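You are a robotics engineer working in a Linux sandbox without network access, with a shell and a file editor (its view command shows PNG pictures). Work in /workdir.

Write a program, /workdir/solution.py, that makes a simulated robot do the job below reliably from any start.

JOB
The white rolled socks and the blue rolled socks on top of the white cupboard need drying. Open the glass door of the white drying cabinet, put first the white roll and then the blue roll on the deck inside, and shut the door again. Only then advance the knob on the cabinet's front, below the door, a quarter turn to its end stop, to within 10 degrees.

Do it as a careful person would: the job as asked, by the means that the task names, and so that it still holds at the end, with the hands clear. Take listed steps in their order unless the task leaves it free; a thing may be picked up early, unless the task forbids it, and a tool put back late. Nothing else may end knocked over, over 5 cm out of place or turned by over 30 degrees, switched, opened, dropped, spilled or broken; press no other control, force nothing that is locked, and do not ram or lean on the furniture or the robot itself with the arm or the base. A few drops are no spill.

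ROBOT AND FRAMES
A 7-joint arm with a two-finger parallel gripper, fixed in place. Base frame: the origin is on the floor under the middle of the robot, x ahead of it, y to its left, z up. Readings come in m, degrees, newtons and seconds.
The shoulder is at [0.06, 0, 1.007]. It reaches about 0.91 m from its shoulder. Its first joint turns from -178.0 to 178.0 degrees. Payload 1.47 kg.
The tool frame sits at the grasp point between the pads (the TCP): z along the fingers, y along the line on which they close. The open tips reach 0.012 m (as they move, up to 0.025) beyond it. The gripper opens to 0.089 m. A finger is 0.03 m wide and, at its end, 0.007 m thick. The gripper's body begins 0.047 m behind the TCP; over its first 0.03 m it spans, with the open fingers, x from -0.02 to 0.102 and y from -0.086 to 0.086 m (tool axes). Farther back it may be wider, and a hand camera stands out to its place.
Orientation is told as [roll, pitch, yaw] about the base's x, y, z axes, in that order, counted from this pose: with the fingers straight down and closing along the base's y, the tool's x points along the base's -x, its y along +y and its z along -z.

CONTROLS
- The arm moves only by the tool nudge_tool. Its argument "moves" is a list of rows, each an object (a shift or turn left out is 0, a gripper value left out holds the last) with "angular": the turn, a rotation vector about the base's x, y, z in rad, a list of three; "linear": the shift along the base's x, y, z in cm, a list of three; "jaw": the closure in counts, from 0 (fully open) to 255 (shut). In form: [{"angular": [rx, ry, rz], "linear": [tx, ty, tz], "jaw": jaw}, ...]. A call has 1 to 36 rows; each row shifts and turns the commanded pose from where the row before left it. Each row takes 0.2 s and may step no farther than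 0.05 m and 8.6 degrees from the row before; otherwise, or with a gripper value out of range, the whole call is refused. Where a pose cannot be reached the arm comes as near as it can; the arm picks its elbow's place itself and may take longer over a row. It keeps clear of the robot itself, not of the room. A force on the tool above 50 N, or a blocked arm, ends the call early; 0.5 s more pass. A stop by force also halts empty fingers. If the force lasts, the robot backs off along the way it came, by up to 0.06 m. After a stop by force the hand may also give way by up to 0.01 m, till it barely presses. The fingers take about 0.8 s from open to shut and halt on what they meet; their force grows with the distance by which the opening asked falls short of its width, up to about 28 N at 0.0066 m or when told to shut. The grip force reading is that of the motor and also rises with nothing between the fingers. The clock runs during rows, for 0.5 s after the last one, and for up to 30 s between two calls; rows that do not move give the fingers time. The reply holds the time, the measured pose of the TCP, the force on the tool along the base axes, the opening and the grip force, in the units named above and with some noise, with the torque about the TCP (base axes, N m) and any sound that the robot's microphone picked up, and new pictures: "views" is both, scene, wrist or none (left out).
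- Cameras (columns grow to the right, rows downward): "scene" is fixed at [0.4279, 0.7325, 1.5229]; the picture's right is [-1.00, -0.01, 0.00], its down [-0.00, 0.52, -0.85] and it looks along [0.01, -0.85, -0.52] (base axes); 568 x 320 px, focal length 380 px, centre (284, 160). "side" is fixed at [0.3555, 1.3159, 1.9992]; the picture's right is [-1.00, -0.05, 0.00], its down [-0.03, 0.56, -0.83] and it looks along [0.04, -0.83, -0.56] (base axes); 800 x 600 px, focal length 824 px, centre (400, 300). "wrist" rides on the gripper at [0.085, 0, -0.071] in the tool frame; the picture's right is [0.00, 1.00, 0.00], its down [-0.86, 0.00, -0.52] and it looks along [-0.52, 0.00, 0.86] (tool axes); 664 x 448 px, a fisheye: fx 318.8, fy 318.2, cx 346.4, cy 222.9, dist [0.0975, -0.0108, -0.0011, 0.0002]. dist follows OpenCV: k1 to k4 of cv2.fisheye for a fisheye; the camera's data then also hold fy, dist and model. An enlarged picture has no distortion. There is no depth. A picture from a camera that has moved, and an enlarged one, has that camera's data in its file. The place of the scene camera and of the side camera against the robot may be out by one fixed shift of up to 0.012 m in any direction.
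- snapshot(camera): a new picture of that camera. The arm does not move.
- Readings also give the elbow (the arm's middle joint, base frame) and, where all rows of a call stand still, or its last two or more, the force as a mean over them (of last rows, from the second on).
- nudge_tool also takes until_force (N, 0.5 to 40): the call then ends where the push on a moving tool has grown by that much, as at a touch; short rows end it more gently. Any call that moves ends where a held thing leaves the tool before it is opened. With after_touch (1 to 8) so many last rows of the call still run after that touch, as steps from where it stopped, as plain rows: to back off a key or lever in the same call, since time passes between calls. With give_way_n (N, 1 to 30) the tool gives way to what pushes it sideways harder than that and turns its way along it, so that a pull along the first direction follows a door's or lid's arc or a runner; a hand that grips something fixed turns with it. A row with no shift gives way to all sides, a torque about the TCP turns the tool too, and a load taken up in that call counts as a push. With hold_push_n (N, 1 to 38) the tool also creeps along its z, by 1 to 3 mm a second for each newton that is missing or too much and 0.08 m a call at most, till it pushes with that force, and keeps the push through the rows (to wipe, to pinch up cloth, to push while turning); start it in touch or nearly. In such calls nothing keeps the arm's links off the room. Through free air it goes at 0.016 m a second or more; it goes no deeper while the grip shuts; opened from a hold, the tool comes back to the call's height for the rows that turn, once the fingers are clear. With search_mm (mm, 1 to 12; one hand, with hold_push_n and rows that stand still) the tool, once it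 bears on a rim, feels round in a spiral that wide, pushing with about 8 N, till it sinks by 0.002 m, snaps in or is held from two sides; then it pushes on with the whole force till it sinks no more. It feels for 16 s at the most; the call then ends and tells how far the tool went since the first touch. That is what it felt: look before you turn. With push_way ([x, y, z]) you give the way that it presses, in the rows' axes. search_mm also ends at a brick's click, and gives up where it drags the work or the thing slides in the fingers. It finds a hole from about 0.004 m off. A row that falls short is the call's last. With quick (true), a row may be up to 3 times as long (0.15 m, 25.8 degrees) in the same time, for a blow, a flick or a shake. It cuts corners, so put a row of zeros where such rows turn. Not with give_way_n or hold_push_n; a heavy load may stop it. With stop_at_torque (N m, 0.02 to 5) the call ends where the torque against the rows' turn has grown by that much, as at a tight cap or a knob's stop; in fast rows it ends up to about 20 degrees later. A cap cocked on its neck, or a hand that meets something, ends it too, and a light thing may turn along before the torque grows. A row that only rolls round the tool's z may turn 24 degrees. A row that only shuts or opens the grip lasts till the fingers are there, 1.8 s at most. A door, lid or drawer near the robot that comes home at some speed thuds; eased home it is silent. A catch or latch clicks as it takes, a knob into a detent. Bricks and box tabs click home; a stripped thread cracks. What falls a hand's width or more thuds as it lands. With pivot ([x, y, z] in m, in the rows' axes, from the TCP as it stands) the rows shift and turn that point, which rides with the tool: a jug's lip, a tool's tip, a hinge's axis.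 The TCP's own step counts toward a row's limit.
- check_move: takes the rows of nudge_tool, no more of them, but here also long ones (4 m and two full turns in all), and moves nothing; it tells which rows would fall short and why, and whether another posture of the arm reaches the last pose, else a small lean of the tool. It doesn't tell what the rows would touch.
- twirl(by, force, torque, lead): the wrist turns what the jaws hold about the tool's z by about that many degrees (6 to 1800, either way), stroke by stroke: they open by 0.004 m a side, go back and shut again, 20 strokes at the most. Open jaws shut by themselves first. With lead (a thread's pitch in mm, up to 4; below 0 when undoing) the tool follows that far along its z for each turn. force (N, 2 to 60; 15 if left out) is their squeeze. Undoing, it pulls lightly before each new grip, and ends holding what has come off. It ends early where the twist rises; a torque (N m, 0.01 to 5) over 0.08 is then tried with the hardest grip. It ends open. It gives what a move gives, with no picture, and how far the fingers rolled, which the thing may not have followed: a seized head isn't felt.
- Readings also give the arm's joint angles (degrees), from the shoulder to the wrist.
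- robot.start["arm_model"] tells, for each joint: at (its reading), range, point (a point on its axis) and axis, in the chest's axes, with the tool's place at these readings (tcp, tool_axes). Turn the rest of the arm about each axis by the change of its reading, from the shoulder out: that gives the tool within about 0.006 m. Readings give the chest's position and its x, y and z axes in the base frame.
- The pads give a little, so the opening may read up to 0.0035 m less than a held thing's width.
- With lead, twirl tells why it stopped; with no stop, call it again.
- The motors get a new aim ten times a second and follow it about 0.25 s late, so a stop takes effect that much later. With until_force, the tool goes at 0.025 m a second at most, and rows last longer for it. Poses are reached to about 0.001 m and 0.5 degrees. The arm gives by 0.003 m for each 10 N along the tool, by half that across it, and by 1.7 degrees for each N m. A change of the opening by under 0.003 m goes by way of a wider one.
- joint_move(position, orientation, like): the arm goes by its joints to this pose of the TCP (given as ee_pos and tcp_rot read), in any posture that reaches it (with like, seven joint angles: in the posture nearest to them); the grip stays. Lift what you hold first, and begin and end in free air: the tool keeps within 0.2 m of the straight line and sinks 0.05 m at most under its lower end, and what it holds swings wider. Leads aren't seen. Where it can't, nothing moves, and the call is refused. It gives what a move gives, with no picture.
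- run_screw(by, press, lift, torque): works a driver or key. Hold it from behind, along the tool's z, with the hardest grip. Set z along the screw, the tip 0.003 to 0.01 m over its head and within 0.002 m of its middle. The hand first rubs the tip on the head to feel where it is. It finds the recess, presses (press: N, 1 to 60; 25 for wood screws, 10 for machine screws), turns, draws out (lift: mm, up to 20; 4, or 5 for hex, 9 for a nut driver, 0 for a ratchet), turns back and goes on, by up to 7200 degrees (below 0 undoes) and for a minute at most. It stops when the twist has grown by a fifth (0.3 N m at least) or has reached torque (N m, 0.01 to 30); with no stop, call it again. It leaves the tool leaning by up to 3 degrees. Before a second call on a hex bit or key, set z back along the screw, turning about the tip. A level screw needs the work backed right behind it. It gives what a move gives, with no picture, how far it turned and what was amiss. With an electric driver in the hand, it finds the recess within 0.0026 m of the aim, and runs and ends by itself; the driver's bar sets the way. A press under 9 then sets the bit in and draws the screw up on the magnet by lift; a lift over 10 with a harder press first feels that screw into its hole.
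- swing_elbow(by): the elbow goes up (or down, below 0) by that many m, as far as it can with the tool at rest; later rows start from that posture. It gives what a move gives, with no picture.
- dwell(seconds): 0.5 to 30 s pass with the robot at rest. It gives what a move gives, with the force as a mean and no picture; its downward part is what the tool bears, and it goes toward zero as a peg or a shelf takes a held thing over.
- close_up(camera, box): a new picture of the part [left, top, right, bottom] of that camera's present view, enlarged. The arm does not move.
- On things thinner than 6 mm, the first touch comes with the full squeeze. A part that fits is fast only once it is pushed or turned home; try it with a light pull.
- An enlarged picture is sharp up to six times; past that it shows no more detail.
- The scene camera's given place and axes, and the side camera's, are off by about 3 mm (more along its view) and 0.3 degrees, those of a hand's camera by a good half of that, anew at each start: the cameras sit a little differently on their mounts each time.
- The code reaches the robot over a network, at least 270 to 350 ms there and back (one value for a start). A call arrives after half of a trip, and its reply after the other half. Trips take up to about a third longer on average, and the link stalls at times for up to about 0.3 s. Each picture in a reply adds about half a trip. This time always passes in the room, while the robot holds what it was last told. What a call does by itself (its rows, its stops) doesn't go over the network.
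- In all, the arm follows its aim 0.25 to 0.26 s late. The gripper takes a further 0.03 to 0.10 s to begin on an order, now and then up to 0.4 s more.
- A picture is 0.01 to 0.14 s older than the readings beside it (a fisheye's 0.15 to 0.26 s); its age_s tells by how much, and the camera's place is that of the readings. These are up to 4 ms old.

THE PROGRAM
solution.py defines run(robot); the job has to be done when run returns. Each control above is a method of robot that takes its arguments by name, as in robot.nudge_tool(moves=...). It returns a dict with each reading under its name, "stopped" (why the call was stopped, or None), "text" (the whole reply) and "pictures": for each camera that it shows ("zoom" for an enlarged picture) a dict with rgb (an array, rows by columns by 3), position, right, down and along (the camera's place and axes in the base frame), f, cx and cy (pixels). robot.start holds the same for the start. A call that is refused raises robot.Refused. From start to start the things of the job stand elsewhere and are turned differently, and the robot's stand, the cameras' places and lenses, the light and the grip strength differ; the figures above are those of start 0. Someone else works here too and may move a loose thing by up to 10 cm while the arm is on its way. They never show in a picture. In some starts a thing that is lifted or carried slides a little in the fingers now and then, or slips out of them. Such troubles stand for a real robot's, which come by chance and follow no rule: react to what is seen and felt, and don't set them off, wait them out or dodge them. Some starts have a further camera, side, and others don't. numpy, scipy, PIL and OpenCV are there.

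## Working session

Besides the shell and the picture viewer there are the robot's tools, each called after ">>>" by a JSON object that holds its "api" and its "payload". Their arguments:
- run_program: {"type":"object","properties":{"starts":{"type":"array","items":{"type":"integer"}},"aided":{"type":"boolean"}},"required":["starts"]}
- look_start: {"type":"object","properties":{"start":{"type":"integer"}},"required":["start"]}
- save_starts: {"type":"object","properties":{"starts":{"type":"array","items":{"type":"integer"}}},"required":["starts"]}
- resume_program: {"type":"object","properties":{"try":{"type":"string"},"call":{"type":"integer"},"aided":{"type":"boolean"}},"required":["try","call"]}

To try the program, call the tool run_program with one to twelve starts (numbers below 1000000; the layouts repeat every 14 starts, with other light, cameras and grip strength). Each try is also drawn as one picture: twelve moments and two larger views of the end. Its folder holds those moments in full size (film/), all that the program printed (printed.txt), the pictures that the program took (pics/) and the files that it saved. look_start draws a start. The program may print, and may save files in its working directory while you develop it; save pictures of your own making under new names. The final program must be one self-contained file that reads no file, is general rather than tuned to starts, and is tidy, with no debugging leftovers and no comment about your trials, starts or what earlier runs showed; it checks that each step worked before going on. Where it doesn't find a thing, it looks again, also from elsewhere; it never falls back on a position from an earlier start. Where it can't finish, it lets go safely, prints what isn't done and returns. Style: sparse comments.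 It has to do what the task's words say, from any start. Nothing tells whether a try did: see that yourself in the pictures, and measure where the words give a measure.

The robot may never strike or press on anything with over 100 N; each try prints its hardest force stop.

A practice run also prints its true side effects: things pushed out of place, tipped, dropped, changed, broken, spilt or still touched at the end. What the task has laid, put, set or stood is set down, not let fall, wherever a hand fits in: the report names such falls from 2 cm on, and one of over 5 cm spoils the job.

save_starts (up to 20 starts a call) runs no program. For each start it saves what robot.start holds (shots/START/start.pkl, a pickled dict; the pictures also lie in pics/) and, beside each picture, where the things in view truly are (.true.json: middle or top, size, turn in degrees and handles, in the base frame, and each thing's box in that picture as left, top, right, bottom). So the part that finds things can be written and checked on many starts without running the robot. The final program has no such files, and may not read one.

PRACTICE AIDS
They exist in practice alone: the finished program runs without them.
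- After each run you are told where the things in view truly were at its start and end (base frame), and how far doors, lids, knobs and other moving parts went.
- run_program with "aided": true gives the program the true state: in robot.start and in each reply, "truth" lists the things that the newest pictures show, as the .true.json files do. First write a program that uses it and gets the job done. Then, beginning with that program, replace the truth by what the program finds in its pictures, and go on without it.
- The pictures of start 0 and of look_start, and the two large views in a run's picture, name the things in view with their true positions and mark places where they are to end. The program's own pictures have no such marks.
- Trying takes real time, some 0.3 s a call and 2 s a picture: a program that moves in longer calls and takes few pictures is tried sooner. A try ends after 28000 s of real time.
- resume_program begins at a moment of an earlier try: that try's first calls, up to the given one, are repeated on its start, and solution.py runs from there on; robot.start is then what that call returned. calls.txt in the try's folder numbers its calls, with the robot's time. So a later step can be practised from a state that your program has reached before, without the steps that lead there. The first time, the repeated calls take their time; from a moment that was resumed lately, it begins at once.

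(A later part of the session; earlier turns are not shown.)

```bash
cd /workdir && ls && ls src runs | head -100 && wc -l src/*.py
```

```text
build.sh
dev
m_scene0.png
m_scene1.png
m_side0.png
m_side1.png
m_wrist0.png
m_wrist1.png
pics
runs
shots
solution.py
src
start0
t.png
tab.py
truth.py
runs:
003_start0
004_start0
005_start0
006_start8
007_start0
007_start1
007_start10
007_start11
007_start12
007_start2
007_start3
007_start4
007_start5
007_start6
007_start7
007_start9
008_start0
008_start10
008_start11
008_start12
008_start13
008_start2
008_start3
008_start4
008_start5
008_start7
008_start8
008_start9
009_start11
010_start11
011_start11
012_start0
013_start11
013_start14
013_start16
013_start17
013_start18
013_start19
013_start21
013_start22
013_start25
013_start26
013_start27
013_start8

src:
p0_head.py
p1_arm.py
p2_plan.py
p3_steps.py
p4_robot.py
p5_sight.py
p6_job.py
   67 src/p0_head.py
  219 src/p1_arm.py
  177 src/p2_plan.py
  169 src/p3_steps.py
  106 src/p4_robot.py
  228 src/p5_sight.py
  272 src/p6_job.py
 1238 total
```

```bash
cd /workdir && cat src/p0_head.py src/p1_arm.py src/p2_plan.py
```

```text
"""Dry two sock rolls: open the cabinet, lay them on its deck, shut it, turn the knob to DRY.

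All planning is done in the cabinet's frame, which is found in the pictures: the origin is on the
floor under the door's hinge, x points into the cabinet, y to its left, z up.
"""
import copy
import itertools
import warnings

import cv2
import numpy as np
from scipy import ndimage
from scipy.optimize import minimize
from scipy.spatial.transform import Rotation

rad = np.radians
UP = np.array([0.0, 0.0, 1.0])

# The furniture's build, in the cabinet's frame.
TOP, DECK = 0.800, 0.864
SURFACES = {'cupboard': (TOP, (-.06, .41), (.01, .72)), 'deck': (DECK, (0, .34), (-.32, -.02)),
            'roof': (1.102, (0, .376), (-.34, 0))}
HANDLE = np.array([-0.036, -0.315, 0.985])
KNOB = np.array([0.0, -0.243, 0.829])
KNOB_DEPTH, KNOB_WIDTH = 0.017, 0.030
ROLL_HALF, ROLL_RADIUS = 0.0425, 0.0295
DOOR_OPEN = rad(106)
OPEN = 0.0886


class Stuck(Exception):
    """A step cannot be done."""


class Slipped(Exception):
    """The roll has left the fingers."""


def unit(v):
    v = np.asarray(v, float)
    return v / (np.linalg.norm(v, axis=-1, keepdims=True) + 1e-12)


def turn(axis, angle):
    """Rotation matrices about an axis; both may be arrays."""
    vector = np.asarray(axis, float) * np.asarray(angle, float)[..., None]
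    return Rotation.from_rotvec(vector.reshape(-1, 3)).as_matrix().reshape(vector.shape + (3,))


def apply(R, v):
    return (R @ np.asarray(v, float)[..., None])[..., 0]


def heading(angle):
    angle = np.asarray(angle, float)
    return np.stack([np.cos(angle), np.sin(angle), np.zeros_like(angle)], -1)


def aim(azimuth, down, roll=0.0):
    """Tool axes that point along an azimuth and down by an angle, with the camera on top."""
    level = np.array([[0.0, 0, 1], [0, -1, 0], [1, 0, 0]])
    return turn(UP, azimuth) @ turn([0, 1, 0], down) @ level @ turn(UP, roll)


def wrap(angle, period=2 * np.pi):
    return (angle + period / 2) % period - period / 2


# ---------------------------------------------------------------- the arm and the room

JOINT_OFFSETS = np.array([[0, 0, 0], [0, 0, 0], [0, 0, .293], [.0525, 0, 0], [-.0775, 0, .3425],
                          [0, 0, 0], [-.076, 0, .097]])
FLANGE_TO_TCP = 0.150
Q_LOW = rad([-165, -105, -165, 20, -165, -88, -165])
Q_HIGH = rad([165, 108, 165, 163, 165, 145, 165])
LINK_BALLS = np.array([  # link, centre in its frame, radius
    (0, 0, 0, -.21, .055), (0, 0, 0, -.14, .052), (0, 0, 0, -.07, .052), (0, 0, 0, 0, .06),
    (1, 0, .085, 0, .052), (1, 0, .085, .058, .052), (1, 0, .082, .113, .052),
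    (1, 0, .035, .113, .05), (1, 0, 0, .118, .05), (1, 0, 0, .173, .047),
    (2, 0, 0, -.07, .046), (2, .012, .02, -.025, .048), (2, .052, .035, 0, .047),
    (2, .052, -.01, 0, .045),
    (3, 0, -.05, 0, .045), (3, 0, -.09, 0, .043), (3, -.038, -.092, .04, .044),
    (3, -.077, -.085, .085, .047), (3, -.077, -.04, .085, .047), (3, -.077, 0, .085, .048),
    (3, -.077, 0, .13, .046), (3, -.077, 0, .175, .046),
    (4, 0, -.025, -.138, .042), (4, 0, -.06, -.098, .04), (4, 0, -.068, -.048, .04),
    (4, 0, -.06, 0, .043),
    (5, 0, -.02, 0, .043), (5, 0, .018, 0, .044), (5, -.035, 0, .007, .05),
    (5, -.076, 0, -.005, .048), (5, -.076, 0, .037, .044), (5, -.076, 0, .077, .042)])
BALL_LINK = LINK_BALLS[:, 0].astype(int)


def finger_swing(width):
    return np.arcsin((0.0355 - (OPEN - width) / 2) / 0.055)


def tip_reach(width):
    """How far the finger tips stand beyond the TCP at an opening."""
    return 0.055 * np.cos(finger_swing(width)) - 0.030


def hand_balls(width):
    """Rows of centre (tool frame), radius and the gap that the ball has to keep."""
    tip, pad, knuckle = tip_reach(width), width / 2, finger_swing(width) + rad(24)
    balls = [(.092, 0, -.082, .022, .008), (.062, 0, -.108, .012, .008),
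             (0, -.042, -.162, .014, .006)]
    for s in (-1, 1):
        balls += [(0, s * .018, -.13, .036, .006), (0, s * .018, -.105, .036, .006),
                  (0, s * .022, -.076, .03, .005), (-.041, s * .008, -.078, .016, .004),
                  (-.041, s * .008, -.112, .016, .004),
                  (0, s * (pad + .018), tip - .058, .011, .003),
                  (0, s * (.035 + .048 * np.sin(knuckle)), .048 * np.cos(knuckle) - .091, .009, .003)]
        for t in (-1, 1):
            balls += [(t * .0115, s * (pad + .0035), tip - .0035, .004, .002),
                      (t * .009, s * (pad + .006), tip - .022, .007, .002),
                      (t * .008, s * (pad + .007), tip - .04, .008, .002),
                      (t * .011, s * .034, -.058, .012, .004)]
    return np.array(balls)


def block(x, y, z):
    """An obstacle: centre, half sizes, turn and rounding."""
    spans = np.array([x, y, z], float)
    return [*spans.mean(1), *(np.ptp(spans, axis=1) / 2), 0.0, 0.0]


def post(x, y, radius, z):
    return [x, y, np.mean(z), 0, 0, np.ptp(z) / 2, 0.0, radius]


CLUTTER = [block((-.015, .2), (.425, .73), (TOP, .84)), post(.29, .385, .115, (TOP, .91)),
           block((.22, .42), (.5, .73), (TOP, .97))]
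CABINET = [block((0, .376), (-.34, 0), (TOP, DECK)), block((.018, .376), (-.34, 0), (1.08, 1.103)),
           block((.018, .376), (-.021, 0), (TOP, 1.1)), block((.018, .376), (-.34, -.319), (TOP, 1.1)),
           block((.34, .376), (-.34, 0), (TOP, 1.1))]
CUPBOARD = block((-.046, .42), (-.372, .732), (0, TOP))
BELOW_THE_ARM = block((-2, 2), (-2, 2), (0, .735))
WALLS = [block((-2, 2), (-1, -.396), (0, 3)), block((.425, 1), (-2, 2), (0, 3))]
FURNITURE = [*CLUTTER, *CABINET, CUPBOARD, BELOW_THE_ARM, *WALLS]
KNOB_BLOCK = block((-KNOB_DEPTH, 0), (-.258, -.228), (.814, .844))
DOOR_BLOCKS = np.array([
    block((0, .02), (-.338, 0), (.865, 1.105)), block((-.041, -.031), (-.32, -.31), (.92, 1.05)),
    block((-.041, 0), (-.32, -.31), (.92, .93)), block((-.041, 0), (-.32, -.31), (1.04, 1.05))],
    np.float32)


def roll_block(centre, yaw):
    return [*centre, ROLL_HALF, .032, ROLL_RADIUS, yaw, 0.0]


def gap_to(points, blocks):
    """Distance from each point to the nearest of the blocks."""
    x, y, z = np.ascontiguousarray(np.moveaxis(points, -1, 0))
    nearest = np.full(x.shape, 9, np.float32)
    for cx, cy, cz, hx, hy, hz, yaw, rounding in np.asarray(blocks, np.float32):
        dx, dy = x - cx, y - cy
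        if yaw:
            dx, dy = np.cos(yaw) * dx + np.sin(yaw) * dy, np.cos(yaw) * dy - np.sin(yaw) * dx
        flat = np.maximum(abs(dx) - hx, 0) ** 2 + np.maximum(abs(dy) - hy, 0) ** 2
        if rounding:
            flat = np.maximum(np.sqrt(flat) - rounding, 0) ** 2
        np.minimum(nearest, flat + np.maximum(abs(z - cz) - hz, 0) ** 2, out=nearest)
    return np.sqrt(nearest)


class Model:
    """The arm in the room. Its methods take whole batches of postures."""

    def __init__(self, shoulder_in_base):
        self.shoulder_in_base = np.asarray(shoulder_in_base, float)
        self.door = 0.0
        self.width = OPEN
        self.rolls = {}
        self.load = None
        self.knob_in_the_way = True
        self.place(np.zeros(3), 0.0)

    def but(self, **changes):
        other = copy.copy(self)
        vars(other).update(changes)
        return other

    def without(self, name):
        return self.but(rolls={k: v for k, v in self.rolls.items() if k != name})

    def place(self, origin, yaw):
        """Set where the cabinet's frame lies in the base frame."""
        self.origin, self.yaw, self.axes = np.array(origin, float), float(yaw), turn(UP, yaw)
        self.shoulder = self.from_base(self.shoulder_in_base)
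        mast, head = self.from_base([[-.105, .165, 0], [-.055, .15, 0]])
        self.mast = [post(*mast[:2], .035, (0, 1.6)), post(*head[:2], .08, (1.43, 1.63))]

    def from_base(self, p):
        return (np.asarray(p, float) - self.origin) @ self.axes

    def to_base(self, p):
        return np.asarray(p, float) @ self.axes.T + self.origin

    def links(self, Q):
        """Axes and origins of the seven links."""
        n = len(Q)
        cos, sin = np.cos(Q)[..., None], np.sin(Q)[..., None]
        R, P = np.empty((n, 7, 3, 3)), np.empty((n, 7, 3))
        x, y, z = (np.broadcast_to(a, (n, 3)) for a in self.axes)
        p = self.shoulder
        for j, (ox, _, oz) in enumerate(JOINT_OFFSETS):
            p = p + ox * x + oz * z
            c, s = cos[:, j], sin[:, j]
            if j % 2:
                x, z = c * x - s * z, s * x + c * z
            else:
                x, y = c * x + s * y, c * y - s * x
            R[:, j, :, 0], R[:, j, :, 1], R[:, j, :, 2], P[:, j] = x, y, z, p
        return R, P

    @staticmethod
    def tool_of(R, P):
        return P[:, 6] + FLANGE_TO_TCP * R[:, 6, :, 2], R[:, 6] * [-1, -1, 1]

    def tool(self, Q):
        Q = np.asarray(Q, float)
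        p, R = self.tool_of(*self.links(Q.reshape(-1, 7)))
        return p.reshape(Q.shape[:-1] + (3,)), R.reshape(Q.shape[:-1] + (3, 3))

    def solve(self, Q, p, R, rounds):
        """Least joint motion to the poses, as the arm itself makes it; also what is left over."""
        for k in range(rounds + 1):
            axes, origins = self.links(Q)
            now_p, now_R = self.tool_of(axes, origins)
            error = np.concatenate([p - now_p, 0.15 * np.cross(now_R, R, axis=-2).sum(-1)], -1)
            if k == rounds:
                flipped = (now_R * R).sum((-1, -2)) < 1
                return Q, np.linalg.norm(error, axis=-1) + flipped
            spin = axes[:, range(7), :, [2, 1, 2, 1, 2, 1, 2]].swapaxes(0, 1)
            J = np.concatenate([np.cross(spin, now_p[:, None] - origins), 0.3 * spin], -1)
            JJ = J.swapaxes(1, 2) @ J + 5e-5 * np.eye(6)
            step = apply(J, np.linalg.solve(JJ, error[..., None])[..., 0])
            step *= np.minimum(1, 0.3 / (abs(step).max(-1, keepdims=True) + 1e-9))
            Q = np.clip(Q + step, Q_LOW, Q_HIGH)

    def track(self, Q, P, R):
        """Postures along paths of poses, and by how much each path is not followed smoothly."""
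        out, fault = [], np.zeros(len(Q))
        for t in range(P.shape[1]):
            before = Q
            Q, miss = self.solve(Q, P[:, t], R[:, t], 3)
            fault = np.maximum.reduce([fault, miss - 0.001, 0.05 * (abs(Q - before).max(-1) - rad(20))])
            out.append(Q)
        out = np.stack(out, 1)
        return out, fault + 0.002 * ((out <= Q_LOW) | (out >= Q_HIGH)).any(2).sum(1)

    def clearance(self, Q, door=None):
        """The least room to spare of each posture, below zero where something is too near."""
        return self.gaps(Q, door).min(-1)

    def gaps(self, Q, door=None):
        """The room to spare of each ball of the arm and the hand, in each posture."""
        shape = Q.shape[:-1]
        Q = Q.reshape(-1, 7)
        door = np.broadcast_to(self.door if door is None else door, shape).reshape(-1)
        gaps = np.concatenate([self._gaps(Q[i:i + 400], door[i:i + 400]) for i in range(0, len(Q) or 1, 400)])
        return gaps.reshape(shape + gaps.shape[1:])

    def _gaps(self, Q, door):
        hand = hand_balls(self.width)
        if self.load is not None:
            centre, axis = self.load
            hand = np.r_[hand, [(*(centre + s * axis), ROLL_RADIUS, .002)
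                                for s in (-.027, -.009, .009, .027)]]
        R, P = self.links(Q)
        tcp, tool = self.tool_of(R, P)
        arm = P[:, BALL_LINK] + np.einsum('nbij,bj->nbi', R[:, BALL_LINK], LINK_BALLS[:, 1:4])
        balls = np.concatenate([arm, tcp[:, None] + hand[:, :3] @ tool.swapaxes(1, 2)], 1)
        balls = balls.astype(np.float32)
        radius = np.r_[LINK_BALLS[:, 4] + 0.012, hand[:, 3] + hand[:, 4]]
        link = np.r_[BALL_LINK, np.full(len(hand), 6)]

        blocks = FURNITURE + self.mast + [roll_block(*r) for r in self.rolls.values()]
        blocks += [KNOB_BLOCK] * self.knob_in_the_way
        on_door = balls @ turn(UP, -door).astype(np.float32)
        gaps = np.minimum(gap_to(balls, blocks), gap_to(on_door, DOOR_BLOCKS)) - radius
        for far, near in ((link == 6, link <= 3), ((link == 4) | (link == 5), link <= 1)):
            a, b = balls[:, far], balls[:, near]
            squared = (a * a).sum(-1)[..., None] + (b * b).sum(-1)[:, None] - 2 * a @ b.swapaxes(1, 2)
            apart = (np.sqrt(np.maximum(squared, 0)) - radius[near]).min(2) - radius[far] - 0.005
            gaps[:, far] = np.minimum(gaps[:, far], apart)
        return gaps[:, link > 0]

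# ---------------------------------------------------------------- planning

RNG = np.random.default_rng(7)
CHOICES = 10


class Dice:
    """Hands out the free choices of a step, one for each row of a table of numbers from 0 to 1."""

    def __init__(self, table):
        self.n, self.columns = len(table), iter(table.T)

    def __call__(self, low=0.0, high=1.0):
        return low + (high - low) * next(self.columns)

    def degrees(self, low, high):
        return rad(self(low, high))


class Ways:
    """Ways to do one step: each a path of tool poses, with a cost and the door's angle on the way."""

    def __init__(self, P, R, cost, door=None, **facts):
        self.P = P
        self.R = np.broadcast_to(R if R.ndim == 4 else R[:, None], P.shape + (3,))
        self.cost, self.door, self.facts = cost, door, facts

    def __getitem__(self, which):
        return Ways(self.P[which], self.R[which], self.cost[which], self.door,
                    **{k: v[which] for k, v in self.facts.items()})


def line(a, b, n):
    """n points from just after a to b, for batches of points."""
    return a[:, None] + (b - a)[:, None] * (np.arange(1, n + 1) / n)[:, None]


def strain(Q):
    """A small cost for postures that are twisted or near a joint's limit."""
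    near_limit = np.maximum(0, rad(25) - np.minimum(Q - Q_LOW, Q_HIGH - Q))
    near_limit[..., 3] *= Q[..., 3] > rad(90)
    twist = Q[..., 2] ** 2 + 0.3 * Q[..., 4] ** 2 + 0.3 * Q[..., 6] ** 2
    return (0.001 * twist + 0.01 * near_limit.sum(-1)).max(-1)


def rate(model, ways, Q):
    """Score of each way when begun in its posture, and by how much it fails."""
    path, fault = model.track(Q, ways.P, ways.R)
    room = np.full(path.shape[:2], -0.05)
    room[fault < 0.02] = model.clearance(path[fault < 0.02], ways.door)
    jerk = abs(np.diff(path, axis=1, prepend=Q[:, None])).max((1, 2), initial=0)
    least = room.min(1, initial=9)
    score = (np.minimum(least, 0.012) + 0.4 * np.minimum(room, 0.04).mean(1)
             - strain(path) - 0.02 * jerk - ways.cost)
    return score, fault + np.maximum(-least, 0)


def merit(score, fault):
    return score - 3 * fault - 0.02 * (fault > 0)


def shake(table, by):
    return np.clip(table + RNG.normal(0, by, table.shape) * (RNG.random(table.shape) < 0.6), 0, 1)


def first_postures(model, p, R):
    way = model.to_base(p - 0.2 * R[..., 2]) - model.shoulder_in_base
    Q = RNG.normal(rad([0, 10, 0, 95, 0, 45, 0]), rad([20, 25, 35, 25, 60, 45, 0]), (len(p), 7))
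    Q[:, 0] += np.arctan2(way[:, 1], way[:, 0])
    rest = model.tool(Q)[1].swapaxes(1, 2) @ R
    Q[:, 6] = np.arctan2(rest[:, 1, 0] - rest[:, 0, 1], rest[:, 0, 0] + rest[:, 1, 1])
    return model.solve(np.clip(Q, Q_LOW, Q_HIGH), p, R, 16)[0]


def search(model, step, before, n=700, rounds=4):
    """Breed good choices for a step, each with a posture to begin it in; the best come first."""
    table = RNG.random((8 * n, CHOICES))
    table = table[np.isfinite(step(Dice(table)).cost)]
    if not len(table):
        return table, np.zeros((0, 7)), np.zeros(0)
    table = np.resize(table, (n, CHOICES))
    ways = step(Dice(table))
    Q = first_postures(model, ways.P[:, 0], ways.R[:, 0])
    for k in range(rounds):
        Q, _ = model.solve(Q, ways.P[:, 0], ways.R[:, 0], 6)
        score, fault = rate(model, ways, Q)
        fault += np.maximum(0.006 - before.clearance(Q), 0)
        best = np.argsort(-merit(score, fault))[:50]
        if k == rounds - 1:
            best = best[(fault[best] == 0) & np.isfinite(score[best])]
            return table[best], Q[best], score[best]
        parents = np.resize(best, n // 2)
        table = np.r_[table[best], shake(table[parents], 0.2 / (1 + k))]
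        Q = np.r_[Q[best], Q[parents] + RNG.normal(0, rad(16) / (1 + k), (len(parents), 7))]
        ways = step(Dice(table))


def free_moves(model, A, B, least, n):
    """Whether straight joint moves keep this much room."""
    return model.clearance(line(*np.broadcast_arrays(A, B), n)).min(1, initial=9) > least


def stopovers(model, q, n, least):
    """This posture, and others that it leads to with the hand raised or drawn back."""
    p, R = model.tool(q)
    far = RNG.uniform(0.2, 1, (n, 1))
    shift = (RNG.uniform(0, .42, (n, 1)) * UP - RNG.uniform(0, .12, (n, 1)) * R[:, 2]
             + RNG.uniform(0, .15, (n, 1)) * unit(model.shoulder - p) + RNG.normal(0, .05, (n, 3)))
    tilt = turn(RNG.normal(0, .25, (n, 3)), far[:, 0])
    Q, _ = model.solve(np.tile(q, (n, 1)), p + far * shift, tilt @ R, 6)
    Q = Q[model.clearance(Q) > least]
    return np.r_[q[None], Q[free_moves(model, q[None], Q, least, 8)]]


def routes(model, q, goals, least):
    """Short routes to each goal, as four corners with straight joint moves between them."""
    early, found = stopovers(model, q, 120, least), []
    for goal in goals:
        late = stopovers(model, goal, 40, least)
        corners = np.array([(q, a, b, goal) for a in early for b in late])
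        length = np.linalg.norm(np.diff(corners, axis=1), axis=-1).sum(1)
        corners = corners[np.argsort(length * RNG.uniform(1, 1.6, len(length)))[:70]]
        room = model.clearance(line(corners[:, 1], corners[:, 2], 14)).min(1)
        found.append(np.resize(corners[np.argsort(-np.minimum(room, least), kind='stable')], (6, 4, 7)))
    return np.concatenate(found)


def route_poses(model, corners):
    """Tool poses, evenly spaced, along routes."""
    legs = abs(np.diff(corners, axis=1)).max(-1) + 1e-6
    marks = np.c_[np.zeros(len(legs)), np.cumsum(legs, 1)]
    n = int(marks[:, -1].max() / rad(4)) + 3
    Q = np.array([[np.interp(np.linspace(0, m[-1], n + 1)[1:], m, c[:, j]) for j in range(7)]
                  for m, c in zip(marks, corners)])
    return model.tool(Q.swapaxes(1, 2))


def rate_route(model, q, P, R):
    """Like rate, for routes from q; also the postures along them."""
    path, fault = model.track(np.tile(q, (len(P), 1)), P, R)
    gaps = model.gaps(path)
    room = gaps.min(2)
    # A part that is too near already has to work its way out.
    needed = np.minimum(0.005, model.gaps(q) - 0.002 + 0.001 * np.arange(P.shape[1])[:, None])
    steps = np.diff(path, axis=1, prepend=np.tile(q, (len(P), 1, 1)))
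    score = (0.3 * np.minimum(room.min(1), 0.025) + 0.3 * np.minimum(room, 0.04).mean(1)
             - 0.5 * strain(path) - 0.001 * np.linalg.norm(steps, axis=-1).sum(1)
             - 0.02 * abs(steps).max((1, 2)))
    return score, fault + np.maximum(needed - gaps, 0).max((1, 2)), path


def plan(model, q, step, during, choices):
    """A route from q and the way to do the step at its end; None if none is found."""
    table, goals, hoped = choices
    nearby = 0.003 * np.linalg.norm(goals - q, axis=1) + RNG.uniform(0, 0.004, len(goals))
    pick = np.argsort(nearby - hoped)[:10]
    corners = routes(model, q, goals[pick], min(0.012, model.clearance(q[None])[0] - 0.002))
    table = np.repeat(table[pick], len(corners) // len(pick), 0)
    for k in range(14):
        ways = step(Dice(table))
        corners[:, 3], miss = model.solve(corners[:, 3], ways.P[:, 0], ways.R[:, 0], 6)
        P, R = route_poses(model, corners)
        on_route, route_fault, path = rate_route(model, q, P, R)
        score, fault = rate(during, ways, path[:, -1])
        fault += route_fault + np.maximum(miss - 0.001, 0)
        order = np.argsort(-merit(score + on_route, fault))[:8]
        i = order[0]
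        done = fault[i] == 0 and np.isfinite(score[i])
        if done and k >= 2 and score[i] > hoped[0] - 0.002 * k:
            break
        parents = np.resize(order, 40)
        noise = RNG.normal(0, 1, (40, 4, 7)) * RNG.uniform(0, 1, (40, 1, 1)) * rad([0, 12, 12, 6])[:, None]
        table = np.r_[table[order], shake(table[parents], 0.05)]
        corners = np.r_[corners[order], np.clip(corners[parents] + noise, Q_LOW, Q_HIGH)]
    return (P[i], R[i], ways[[i]]) if done else None
```

```bash
cd /workdir && cat src/p3_steps.py src/p4_robot.py
```

```text
# ---------------------------------------------------------------- the ways to do each step

def looking(target, distance, azimuth, down):
    """Poses from which the hand camera sees the target above the finger tips."""
    def step(dice):
        around, over, away = dice(-1, 1), dice(-1, 1), dice(*distance)
        sight_azimuth = rad(np.mean(azimuth) + around * np.ptp(azimuth) / 2)
        sight_down = rad(np.mean(down) + over * np.ptp(down) / 2)
        R = aim(sight_azimuth, sight_down - rad(20))
        camera = target - away[:, None] * aim(sight_azimuth, sight_down)[..., 2]
        cost = 0.004 * (around ** 2 + over ** 2) + 0.03 * away
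        return Ways((camera - apply(R, [.085, 0, -.071]))[:, None], R, cost)
    return step


def resting(model):
    """Poses high up and well inside the arm's reach."""
    def step(dice):
        around = dice.degrees(-60, 60)
        p = model.shoulder + dice(.3, .55)[:, None] * heading(around) + dice(.18, .4)[:, None] * UP
        return Ways(p[:, None], aim(around + dice.degrees(-30, 30), dice.degrees(20, 90)), dice(0, .005))
    return step


DOOR_WIDTH, DOOR_LEAD = 0.042, 4


def swinging(start, end):
    """Take the handle, swing it from one angle to the other and draw back.

    The hand rolls round the upright bar as it goes, so that the arm need not follow the door's turn.
    """
    swing = np.linspace(0, 1, int(abs(end - start) / rad(5)) + 2)
    swing = np.r_[[0] * DOOR_LEAD, swing, [1] * DOOR_LEAD]
    back = np.zeros(len(swing))
    back[:DOOR_LEAD] = back[:-DOOR_LEAD - 1:-1] = np.linspace(1, 0, DOOR_LEAD + 1)[:-1]
    angles = start + (end - start) * swing

    def step(dice):
        inner = dice.degrees(-40, 15)
        outer = np.minimum(inner + dice(-.1, .7) * abs(end - start), rad(40))
        lean = inner[:, None] + (outer - inner)[:, None] * (swing if end > start else 1 - swing)
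        camera_under = (dice() < 0.5) & (min(start, end) > rad(30))
        steep = dice()
        down = rad(np.where(camera_under, 35 + 37 * steep, 5 + 50 * steep))
        R = aim(lean - angles, down[:, None], np.pi * camera_under[:, None])
        high = np.interp(down, rad([30, 60, 80]), [0, .028, .036])
        P = (apply(turn(UP, -angles), HANDLE) + high[:, None, None] * UP
             - R[..., 2] * (0.007 + 0.06 * back)[:, None])
        return Ways(P, R, 0.003 * abs(outer - inner) + 0.002 * down, angles)
    return step


GRASP_LEAD = 5


def surface_gap(points, centre, axis):
    """Distance of points from a roll's surface."""
    offset = points - centre
    along = offset @ axis
    out = np.linalg.norm(offset - along[..., None] * axis, axis=-1)
    return np.hypot(np.maximum(abs(along) - ROLL_HALF, 0), np.maximum(out - ROLL_RADIUS, 0))


def grasping(model, centre, yaw, pitch, liked):
    """Grips across the roll, with the hand pitched along its axis: come in, grip, lift."""
    hand = hand_balls(model.width)
    stations = centre + np.linspace(-ROLL_HALF, ROLL_HALF, 35)[:, None] * heading(yaw)

    def step(dice):
        along = yaw + np.pi * (dice() > 0.5)
        skew, cant, down = dice.degrees(-25, 25), dice.degrees(-28, 28), dice.degrees(*pitch)
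        short, high = dice(-.005, .042), dice(.002, .016)
        R = turn(heading(along), cant) @ aim(along + skew, down)
        p = centre - short[:, None] * heading(along) + high[:, None] * UP

        # The roll's axis has to run through the pads for a good stretch, and the open hand must miss it.
        in_tool = (stations - p[:, None]) @ R
        on_pad = (abs(in_tool[..., 0]) < .012) & (abs(in_tool[..., 2]) < tip_reach(2 * ROLL_RADIUS) - .003)
        hold = on_pad.mean(1) * 2 * ROLL_HALF
        p += R[..., 1] * ((in_tool[..., 1] * on_pad).sum(1) / np.maximum(on_pad.sum(1), 1))[:, None]
        way = unit(R[..., 2] - (dice() * (down < rad(60)))[:, None] * UP)
        inward = line(p - 0.11 * way, p, GRASP_LEAD + 1)
        balls = inward[:, -3:, None] + (hand[:, :3] @ R.swapaxes(1, 2))[:, None]
        miss = (surface_gap(balls, centre, heading(yaw)) - hand[:, 3]).min((1, 2))
        palm = surface_gap(p - .047 * R[..., 2], centre, heading(yaw))
        reach = np.linalg.norm(p - model.shoulder, axis=1)
        good = (hold > .016) & (miss > .004) & (palm > .005) & (reach < 0.904)

        home = 0.4 * np.clip(reach - 0.8, 0, 0.1)[:, None] * unit((model.shoulder - p) * [1, 1, 0])
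        P = np.concatenate([inward, line(p, p + 0.06 * UP + home, 4)], 1)
        cost = (0.05 * skew ** 2 + 0.08 * cant ** 2 + 0.5 * np.maximum(.03 - hold, 0)
                + 0.15 * abs(short - 0.012) + 0.8 * np.maximum(.009 - miss, 0)
                + 0.04 * abs(down - rad(liked)))
        return Ways(P, R, np.where(good, cost, np.inf), along=along)
    return step


def carried(p, R, centre, along):
    """A gripped roll's centre and axis in the tool frame, once the pads have squared it up."""
    centre, axis = (centre - p) @ R, heading(along) @ R
    return centre * [1, 0, 1], unit(axis * [1, 0, 1])


def setting_poses(load, places, along, tilt, cant):
    """Tool poses that hold a roll just over places on a surface, with its far end tilted down."""
    centre, axis = load
    held = np.stack([axis, [0, -1, 0], np.cross(axis, [0, -1, 0])], 1)
    R = turn(UP, along) @ turn([0, 1, 0], tilt) @ turn([1, 0, 0], cant) @ held.T
    rise = ROLL_RADIUS * np.cos(tilt) + 0.048 * abs(np.sin(tilt)) + 0.008
    return places + rise[:, None] * UP - apply(R, centre), R


DECK_LEAD = 8


def stowing(load, first):
    """Carry a roll in through the doorway and lower it to just over the deck."""
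    def step(dice):
        places = np.c_[dice(.085, .15), dice(-.26, -.185) if first else dice(-.27, -.08), np.full(dice.n, DECK)]
        along, tilt, cant = dice.degrees(-45, 20), dice.degrees(-15, 12), dice.degrees(-12, 12)
        p, R = setting_poses(load, places, along, tilt, cant)
        over = p + 0.012 * UP
        outside = over - heading(along * dice()) * (places[:, :1] + 0.03)
        P = np.concatenate([outside[:, None], line(outside, over, DECK_LEAD - 1), p[:, None]], 1)
        P[..., 2] += dice(0, .04)[:, None] * np.linspace(1, 0, DECK_LEAD + 1) ** 2
        cost = (0.15 * tilt ** 2 + 0.15 * cant ** 2 + 0.005 * along ** 2 + 0.1 * abs(places[:, 0] - 0.105)
                + 0.15 * abs(places[:, 1] + (0.24 if first else 0.14)))
        return Ways(P, R, cost, centre=places + ROLL_RADIUS * UP, along=along)
    return step


def parking(model, load):
    """Lower a roll to just over a free place on the cupboard, where it is easy to take again."""
    def step(dice):
        places = np.c_[dice(.025, .12), dice(.1, .36), np.full(dice.n, TOP)]
        along, tilt, cant = dice.degrees(-25, 25), dice.degrees(-15, 15), dice.degrees(-12, 12)
        p, R = setting_poses(load, places, along, tilt, cant)
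        away = 0.05 * UP - dice(.02, .08)[:, None] * R[..., 2]
        cost = (0.15 * tilt ** 2 + 0.15 * cant ** 2 + 0.05 * along ** 2
                + 0.1 * np.linalg.norm(places[:, :2] - (.05, .23), axis=1))
        for other, _ in model.rolls.values():
            cost += 0.3 * np.maximum(0.13 - abs(places[:, 1] - other[1]), 0) * (other[2] < DECK)
        return Ways(line(p + 1.2 * away, p, 6), R, cost, centre=places + ROLL_RADIUS * UP, along=along)
    return step


KNOB_LEAD, KNOB_OPENING = 4, 0.040


def turning(sweep):
    """Take the knob between the finger tips, a little over its middle, and turn about its axis."""
    rows = int(sweep / rad(7)) + 2
    turned = np.r_[np.zeros(KNOB_LEAD), np.linspace(0, sweep, rows), np.full(KNOB_LEAD, sweep)]
    back = np.zeros(len(turned))
    back[:KNOB_LEAD] = back[:-KNOB_LEAD - 1:-1] = np.linspace(1, 0, KNOB_LEAD + 1)[:-1]

    def step(dice):
        down, lean, offset = dice.degrees(4, 24), dice.degrees(-8, 2), dice(.003, .008)
        R = aim(lean, down)
        corner = tip_reach(KNOB_WIDTH) * R[:, 0, 2] + 0.015 * abs(R[:, 0, 0]) + 0.022 * abs(R[:, 0, 1])
        p = np.c_[-0.0035 - corner, np.zeros(dice.n), offset]
        p[:, 1:] += R[:, 1:, 2] / R[:, :1, 2] * (p[:, :1] + 0.011)
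        spin = turn([1, 0, 0], (dice.degrees(-10, 10) - sweep / 2)[:, None] + turned)
        P = KNOB + apply(spin, p[:, None]) + back[:, None] * [-0.06, 0, 0.006]
        return Ways(P, spin @ R[:, None], 0.012 * down + 0.03 * abs(lean) + 0.2 * offset)
    return step



# ---------------------------------------------------------------- moving the real arm

class Arm:
    """The real arm, moved by poses in the cabinet's frame."""

    def __init__(self, robot):
        self.robot = robot
        start = robot.start
        self.model = Model(np.add(start['chest position'], start['arm_model']['point'][0]))
        self.note(start)

    def note(self, reply):
        self.reply, self.q = reply, rad(reply['joint angles'])
        self.model.width = min(reply['gripper_width'], OPEN)
        if self.model.load is not None and self.model.width < 0.02:
            self.model.load = None
            raise Slipped
        return reply

    def pose(self):
        R = Rotation.from_euler('xyz', self.reply['tcp_rot'], degrees=True).as_matrix() * [-1, 1, -1]
        return self.model.from_base(self.reply['ee_pos']), self.model.axes.T @ R

    def force(self):
        return np.asarray(self.reply['force']) @ self.model.axes

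    def rows(self, P, R, pace, start=None):
        """The rows through the poses, and for each the pose that it heads for."""
        rows, goals = [], []
        here, axes = start or self.pose()
        for k, (p, r, most) in enumerate(zip(P, R, np.broadcast_to(pace, len(P)))):
            shift = self.model.axes @ (p - here)
            spin = self.model.axes @ Rotation.from_matrix(r @ axes.T).as_rotvec()
            n = int(max(np.linalg.norm(shift), np.linalg.norm(spin) / 4) / most) + 1
            rows += [{'linear': (100 * shift / n).tolist(), 'angular': (spin / n).tolist()}] * n
            goals += [k] * n
            here, axes = p, r
        return rows, goals

    def move(self, P, R, pace=0.02, start=None, **how):
        """Go through the poses; False if the arm was stopped on the way."""
        P = np.reshape(P, (-1, 3))
        rows, _ = self.rows(P, np.broadcast_to(R, P.shape + (3,)), pace, start)
        for i in range(0, len(rows), 36):
            if self.note(self.robot.nudge_tool(moves=rows[i:i + 36], **how))['stopped']:
                if self.model.load is not None:
                    self.note(self.robot.dwell(seconds=0.8))
                return False
        return True

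    def shift(self, by, pace=0.02, **how):
        p, R = self.pose()
        return self.move(p + by, R, pace, **how)

    def guide(self, P, R, **how):
        """Lead a hinged thing along the poses, giving way to where it pushes the hand."""
        P = P.copy()
        for i in range(0, len(P) - 1, 3):
            push = np.linalg.norm(self.force())
            P[i + 1:] += 0.00015 * max(push - 4, 0) * unit(self.force())
            if push > 35 or not self.move(P[i + 1:i + 4], R[i + 1:i + 4], 0.012, (P[i], R[i]), **how):
                return False
        return True

    def jaws(self, width):
        """Ask for an opening, and tell the one that comes about."""
        jaw = int(round(np.interp(width, [0, .0189, .0539, .072, OPEN], [255, 200, 100, 50, 0])))
        return self.note(self.robot.nudge_tool(moves=[{'jaw': jaw}]))['gripper_width']

    def follow(self, P, R):
        """Go along a route piece by piece while the rest of it stays free, slowly where it is tight."""
        while len(P):
            _, fault, path = rate_route(self.model, self.q, P[None], R[None])
            if fault[0] > 0.003:
                return False
            pace = np.clip(0.006 + 0.8 * ndimage.minimum_filter1d(self.model.clearance(path[0]), 3), 0.012, 0.03)
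            _, goals = self.rows(P, R, pace)
            n = max(goals[20], 1) if len(goals) > 24 else len(P)
            if not self.move(P[:n], R[:n], pace[:n]):
                return False
            P, R = P[n:], R[n:]
        return True

    def can_do(self, way, during):
        return rate(during, way, self.q[None])[1][0] < 0.002

    def travel(self, step, during=None, tries=8):
        """Go to where the step can begin; the way to do it from there, or None."""
        during, no_way, no_route = during or self.model, 0, 0
        for _ in range(tries):
            choices = search(during, step, self.model)
            if not len(choices[0]):
                no_way += 1
                if no_way == 3:
                    break
                continue
            found = plan(self.model, self.q, step, during, choices)
            if found is None:
                no_route += 1
                if no_route in (3, 6):
                    self.travel(resting(self.model), tries=2)
            elif self.follow(*found[:2]) and self.can_do(found[2], during):
                return found[2]
        return None
```

```bash
cd /workdir && cat src/p6_job.py
```

```text
# ---------------------------------------------------------------- the job

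FRONT_LOOK = np.array([0, -.17, .93]), (.3, .42)
LOOKOUTS = [((.07, .2, .83), (.32, .42), (-40, 40), (50, 85)), ((.2, .15, .83), (.3, .5), (-60, 10), (35, 70)),
            ((.1, -.17, .89), (.22, .35), (-35, 20), (15, 40)), ((.08, .42, .83), (.3, .42), (-10, 70), (45, 85)),
            ((.03, .15, .83), (.25, .35), (-90, 0), (55, 88)), ((.18, -.17, 1.13), (.3, .5), (-60, 10), (25, 70))]
LOW_GRIP, STEEP_GRIP = ((18, 40), 24), ((18, 85), 45)
RELEASE_WIDTH = 0.078


class Job:
    def __init__(self, robot):
        self.robot, self.arm = robot, Arm(robot)
        self.model = self.arm.model

    # -------- looking

    def hand_view(self, picture):
        p, R = self.arm.pose()
        return View(picture, hand_parts(self.model.to_base(p), self.model.axes @ R, self.model.width))

    def look(self):
        return self.hand_view(self.robot.snapshot(camera='wrist')['pictures']['wrist'])

    def look_closer(self, view, place, radius):
        place, size = self.model.to_base(place), np.array(view.light.shape[::-1])
        half = np.clip(radius * view.pixels_per_m(place), 38, size[1] / 2 - 4)
        middle = np.clip(view.project(place), half, size - half)
        box = [int(x) for x in (*(middle - half), *(middle + half))]
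        return self.hand_view(self.robot.close_up(camera='wrist', box=box)['pictures']['zoom'])

    def glances(self):
        """Growing sets of views of the room: the hand rises and turns its camera round."""
        views = [self.hand_view(picture) if camera == 'wrist' else View(picture)
                 for camera, picture in self.robot.start['pictures'].items()]
        yield views
        self.arm.shift(0.08 * UP, until_force=8)
        for roll in rad([75, 0, -75, -140]) * np.copysign(1, self.arm.q[6]):
            goal = np.r_[self.arm.q[:6], roll]
            self.arm.move(*self.model.tool(line(self.arm.q[None], goal[None], 12)[0]), 0.03)
            views.append(self.look())
            yield views

    def find_cabinet(self):
        for views in self.glances():
            (best, pose), *others = cabinet_guesses(views, self.model.shoulder_in_base)
            rival = max([0] + [value for value, other in others if np.linalg.norm(other - pose) > 0.1])
            if best > max(22, rival + 5):
                break
        for azimuth in (-45, 15), (-45, -20), (-10, 20), (-45, 15):
            self.model.place(pose[:3], pose[3])
            if best < 12 or self.arm.travel(looking(*FRONT_LOOK, azimuth, (28, 64))) is None:
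                continue
            fine, fit = cabinet_pose(self.look(), pose)
            if fit > 32 and np.linalg.norm(fine - pose) < 0.12:
                self.model.place(fine[:3], fine[3])
                return
        raise Stuck('the drying cabinet is not to be seen')

    def see_roll(self, colour):
        """Look for a roll from where the hand is, and note its place; False if it doesn't show."""
        view = self.look()
        places = [p for surface in SURFACES.values() for p in roll_places(view, self.model, colour, surface)[:5]]
        places += [centre for name, (centre, _) in self.model.rolls.items() if name == colour]
        fits = sorted((fit_roll(view, self.model, colour, p) for p in places), key=lambda f: -f[2] * min(f[3], 1))
        for near, _, fit, shown in fits[:3]:
            if fit * shown > 0.2:
                centre, yaw, fit, shown = fit_roll(self.look_closer(view, near, 0.09), self.model, colour, near)
                if fit > 0.72 and shown > 0.5:
                    self.model.rolls[colour] = centre, yaw
                    return True
        return False

    def find_roll(self, colour, from_here=True):
        if from_here and self.see_roll(colour):
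            return
        for target, *angles in LOOKOUTS:
            if self.arm.travel(looking(np.array(target), *angles)) is not None and self.see_roll(colour):
                return
        raise Stuck(f'the {colour} roll is not to be seen')

    def see_door(self):
        """Note the door's angle if the picture shows another than was thought; False then."""
        angle, fit = door_angle(self.look(), self.model)
        if fit < 16 or abs(max(angle, 0) - self.model.door) < rad(3):
            return True
        self.model.door = max(angle, 0)
        return False

    def see_knob(self):
        return knob_angle(self.look_closer(self.look(), KNOB - [KNOB_DEPTH, 0, 0], 0.035), self.model)

    # -------- the door

    def swing_door(self, goal):
        arm, model = self.arm, self.model
        for _ in range(8):
            arm.jaws(DOOR_WIDTH)
            end = max(goal, rad(1)) if abs(goal - model.door) < rad(66) else rad(60)
            way = arm.travel(swinging(model.door, end)) or arm.travel(swinging(model.door, (model.door + end) / 2))
            if way is None:
                raise Stuck('there is no free way to the door\'s handle')
            if not self.see_door():
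                continue
            P, R, shut = way.P[0], way.R[0], False
            if arm.move(P[:DOOR_LEAD + 1], R[:DOOR_LEAD + 1], until_force=8) and 0.005 < arm.jaws(0) < 0.018:
                arm.guide(P[DOOR_LEAD:-DOOR_LEAD], R[DOOR_LEAD:-DOOR_LEAD])
                if goal == 0 and self.handle_angle() < rad(3):
                    shut = not arm.shift([0.018, 0, 0], 0.001, until_force=5) and self.handle_angle() < rad(1.5)
                model.door = 0.0 if shut else max(self.handle_angle(), 0)
            arm.jaws(DOOR_WIDTH)
            arm.shift(-0.06 * arm.pose()[1][:, 2])
            if self.see_door() and (abs(model.door - goal) < rad(4) if goal else shut):
                return
        raise Stuck('the door does not follow the hand')

    def handle_angle(self):
        p, R = self.arm.pose()
        bar = p + 0.007 * R[:, 2]
        return wrap(np.arctan2(HANDLE[1], HANDLE[0]) - np.arctan2(bar[1], bar[0]))

    # -------- the rolls

    def pick(self, colour, grip):
        """Take a roll up; False if the arm has no such grip on it where it lies."""
        arm, model = self.arm, self.model
        for _ in range(6):
            arm.jaws(OPEN)
            centre, yaw = model.rolls[colour]
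            way = arm.travel(grasping(model, centre, yaw, *grip), model.without(colour))
            if way is None:
                return False
            if not self.see_roll(colour):
                self.find_roll(colour, from_here=False)
                continue

            seen, seen_yaw = model.rolls[colour]
            turned = wrap(seen_yaw - yaw, np.pi)
            P, R = seen + (way.P[0] - centre) @ turn(UP, turned).T, turn(UP, turned) @ way.R[0, 0]
            if (np.linalg.norm(seen - centre) > 0.012 or abs(turned) > rad(8)
                    or not arm.can_do(Ways(P[None], R[None], way.cost), model.without(colour))):
                continue
            if arm.move(P[:GRASP_LEAD + 1], R, until_force=4) and self.between_fingers(colour):
                if 0.035 < arm.jaws(0) < 0.066:
                    model.load = carried(*arm.pose(), seen, way.facts['along'][0] + turned)
                    del model.rolls[colour]
                    arm.move(P[GRASP_LEAD + 1:], R)
                    return True
                arm.jaws(OPEN)
            arm.move(P[0], R)
            self.find_roll(colour)
        raise Stuck(f'the {colour} roll escapes the fingers')

    def between_fingers(self, colour):
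        centre, _ = self.model.rolls[colour]
        seen, _, fit, _ = fit_roll(self.look(), self.model, colour, centre)
        return fit > 0.4 and np.linalg.norm(seen - centre) < 0.012

    def set_down(self, colour, setting):
        """Carry the held roll to a place and lower it till it bears; False if it is still held."""
        arm, model = self.arm, self.model
        for _ in range(4):
            way = arm.travel(setting(model.load), model.but(width=RELEASE_WIDTH))
            if way is None:
                return False
            P, R = way.P[0], way.R[0, 0]
            if arm.move(P, R, until_force=5) and not arm.shift(-0.03 * UP, 0.003, until_force=3):
                model.load = None
                arm.jaws(RELEASE_WIDTH)
                arm.move(P[-2::-1], R)
                model.rolls[colour] = way.facts['centre'][0], way.facts['along'][0]
                return True

            # It touched too soon or not at all, so it hangs otherwise than was thought.
            p, _ = arm.pose()
            nearest = np.linalg.norm(P - p, axis=1).argmin()
            arm.move(P[nearest::-1] + 0.003 * UP, R)
            model.load = model.load[0] + (0.015 if p[2] < P[-1, 2] - 0.025 else -0.012) * R[2], model.load[1]
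        return False

    def park(self, colour):
        if not self.set_down(colour, lambda load: parking(self.model, load)):
            raise Stuck(f'there is no free place for the {colour} roll')

    def bring_nearer(self, colour):
        if not self.pick(colour, STEEP_GRIP):
            raise Stuck(f'the {colour} roll is out of reach')
        self.park(colour)

    def on_deck(self, colour):
        centre, yaw = self.model.rolls[colour]
        front = centre[0] - ROLL_HALF * abs(np.cos(yaw)) - ROLL_RADIUS * abs(np.sin(yaw))
        return abs(centre[2] - DECK - ROLL_RADIUS) < 0.02 and front > 0.027

    def prepare(self):
        """Find the rolls, and move those that the open door would bar the way to."""
        self.find_roll('white', from_here=False)
        self.find_roll('blue')

    def stow(self, colour):
        for _ in range(8):
            try:
                if not self.pick(colour, LOW_GRIP):
                    self.bring_nearer(colour)
                elif not self.set_down(colour, lambda load: stowing(load, colour == 'white')):
                    self.park(colour)
            except Slipped:
                self.arm.jaws(OPEN)
            self.find_roll(colour)
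            if self.on_deck(colour):
                return
        raise Stuck(f'the {colour} roll does not get onto the deck')

    # -------- the knob

    def turn_knob(self):
        arm, angle = self.arm, 0.0
        for _ in range(5):
            arm.jaws(KNOB_OPENING)
            way = arm.travel(turning(rad(96) - angle), self.model.but(knob_in_the_way=False))
            if way is None:
                raise Stuck('there is no free way to the knob')

            # The knob is shallow, so the finger tips first feel for the panel behind it.
            P, R = way.P[0, KNOB_LEAD:-KNOB_LEAD], way.R[0, KNOB_LEAD:-KNOB_LEAD]
            if arm.move(P[0] - [0.01, 0, 0], R[0], until_force=4):
                arm.move(P[0] + [0.009, 0, 0], R[0], 0.0012, until_force=2.5)
            deeper = arm.pose()[0][0] - P[0, 0] - 0.004
            if deeper > -0.011:
                P = P + [deeper, 0, 0]
                if arm.move(P[0], R[0]) and 0.024 < arm.jaws(0) < 0.034:
                    arm.guide(P, R, stop_at_torque=0.4)
            arm.jaws(KNOB_OPENING)
            arm.shift([-0.06, 0, 0.006])
            seen = self.see_knob()
            if seen is None and arm.travel(looking(KNOB, (.18, .26), (-30, 10), (15, 40))):
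                seen = self.see_knob()
            if seen is None:
                raise Stuck('the mark on the knob is not to be seen')
            if seen > rad(85):
                return
            angle = max(seen, 0)
        raise Stuck('the knob does not follow the fingers')

    def withdraw(self):
        if self.model.load is not None:
            self.park('held')
        self.arm.travel(resting(self.model), tries=3)


def run(robot):
    warnings.simplefilter('ignore', RuntimeWarning)
    job = Job(robot)
    steps = [('find the cabinet', job.find_cabinet), ('find the rolls', job.prepare),
             ('open the door', lambda: job.swing_door(DOOR_OPEN)),
             ('put the white roll on the deck', lambda: job.stow('white')),
             ('put the blue roll on the deck', lambda: job.stow('blue')),
             ('shut the door', lambda: job.swing_door(0)), ('turn the knob', job.turn_knob)]
    for i, (_, step) in enumerate(steps):
        try:
            step()
        except (Stuck, robot.Refused) as reason:
            print(f'Stopped: {reason}. Not done:', '; '.join(name for name, _ in steps[i:]) + '.')
            break
    else:
        print('Both rolls are on the deck, the door is shut and the knob is at its end stop.')
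    try:
        job.withdraw()
    except (Stuck, Slipped, robot.Refused) as reason:
        print('The hand could not draw back:', reason)
```

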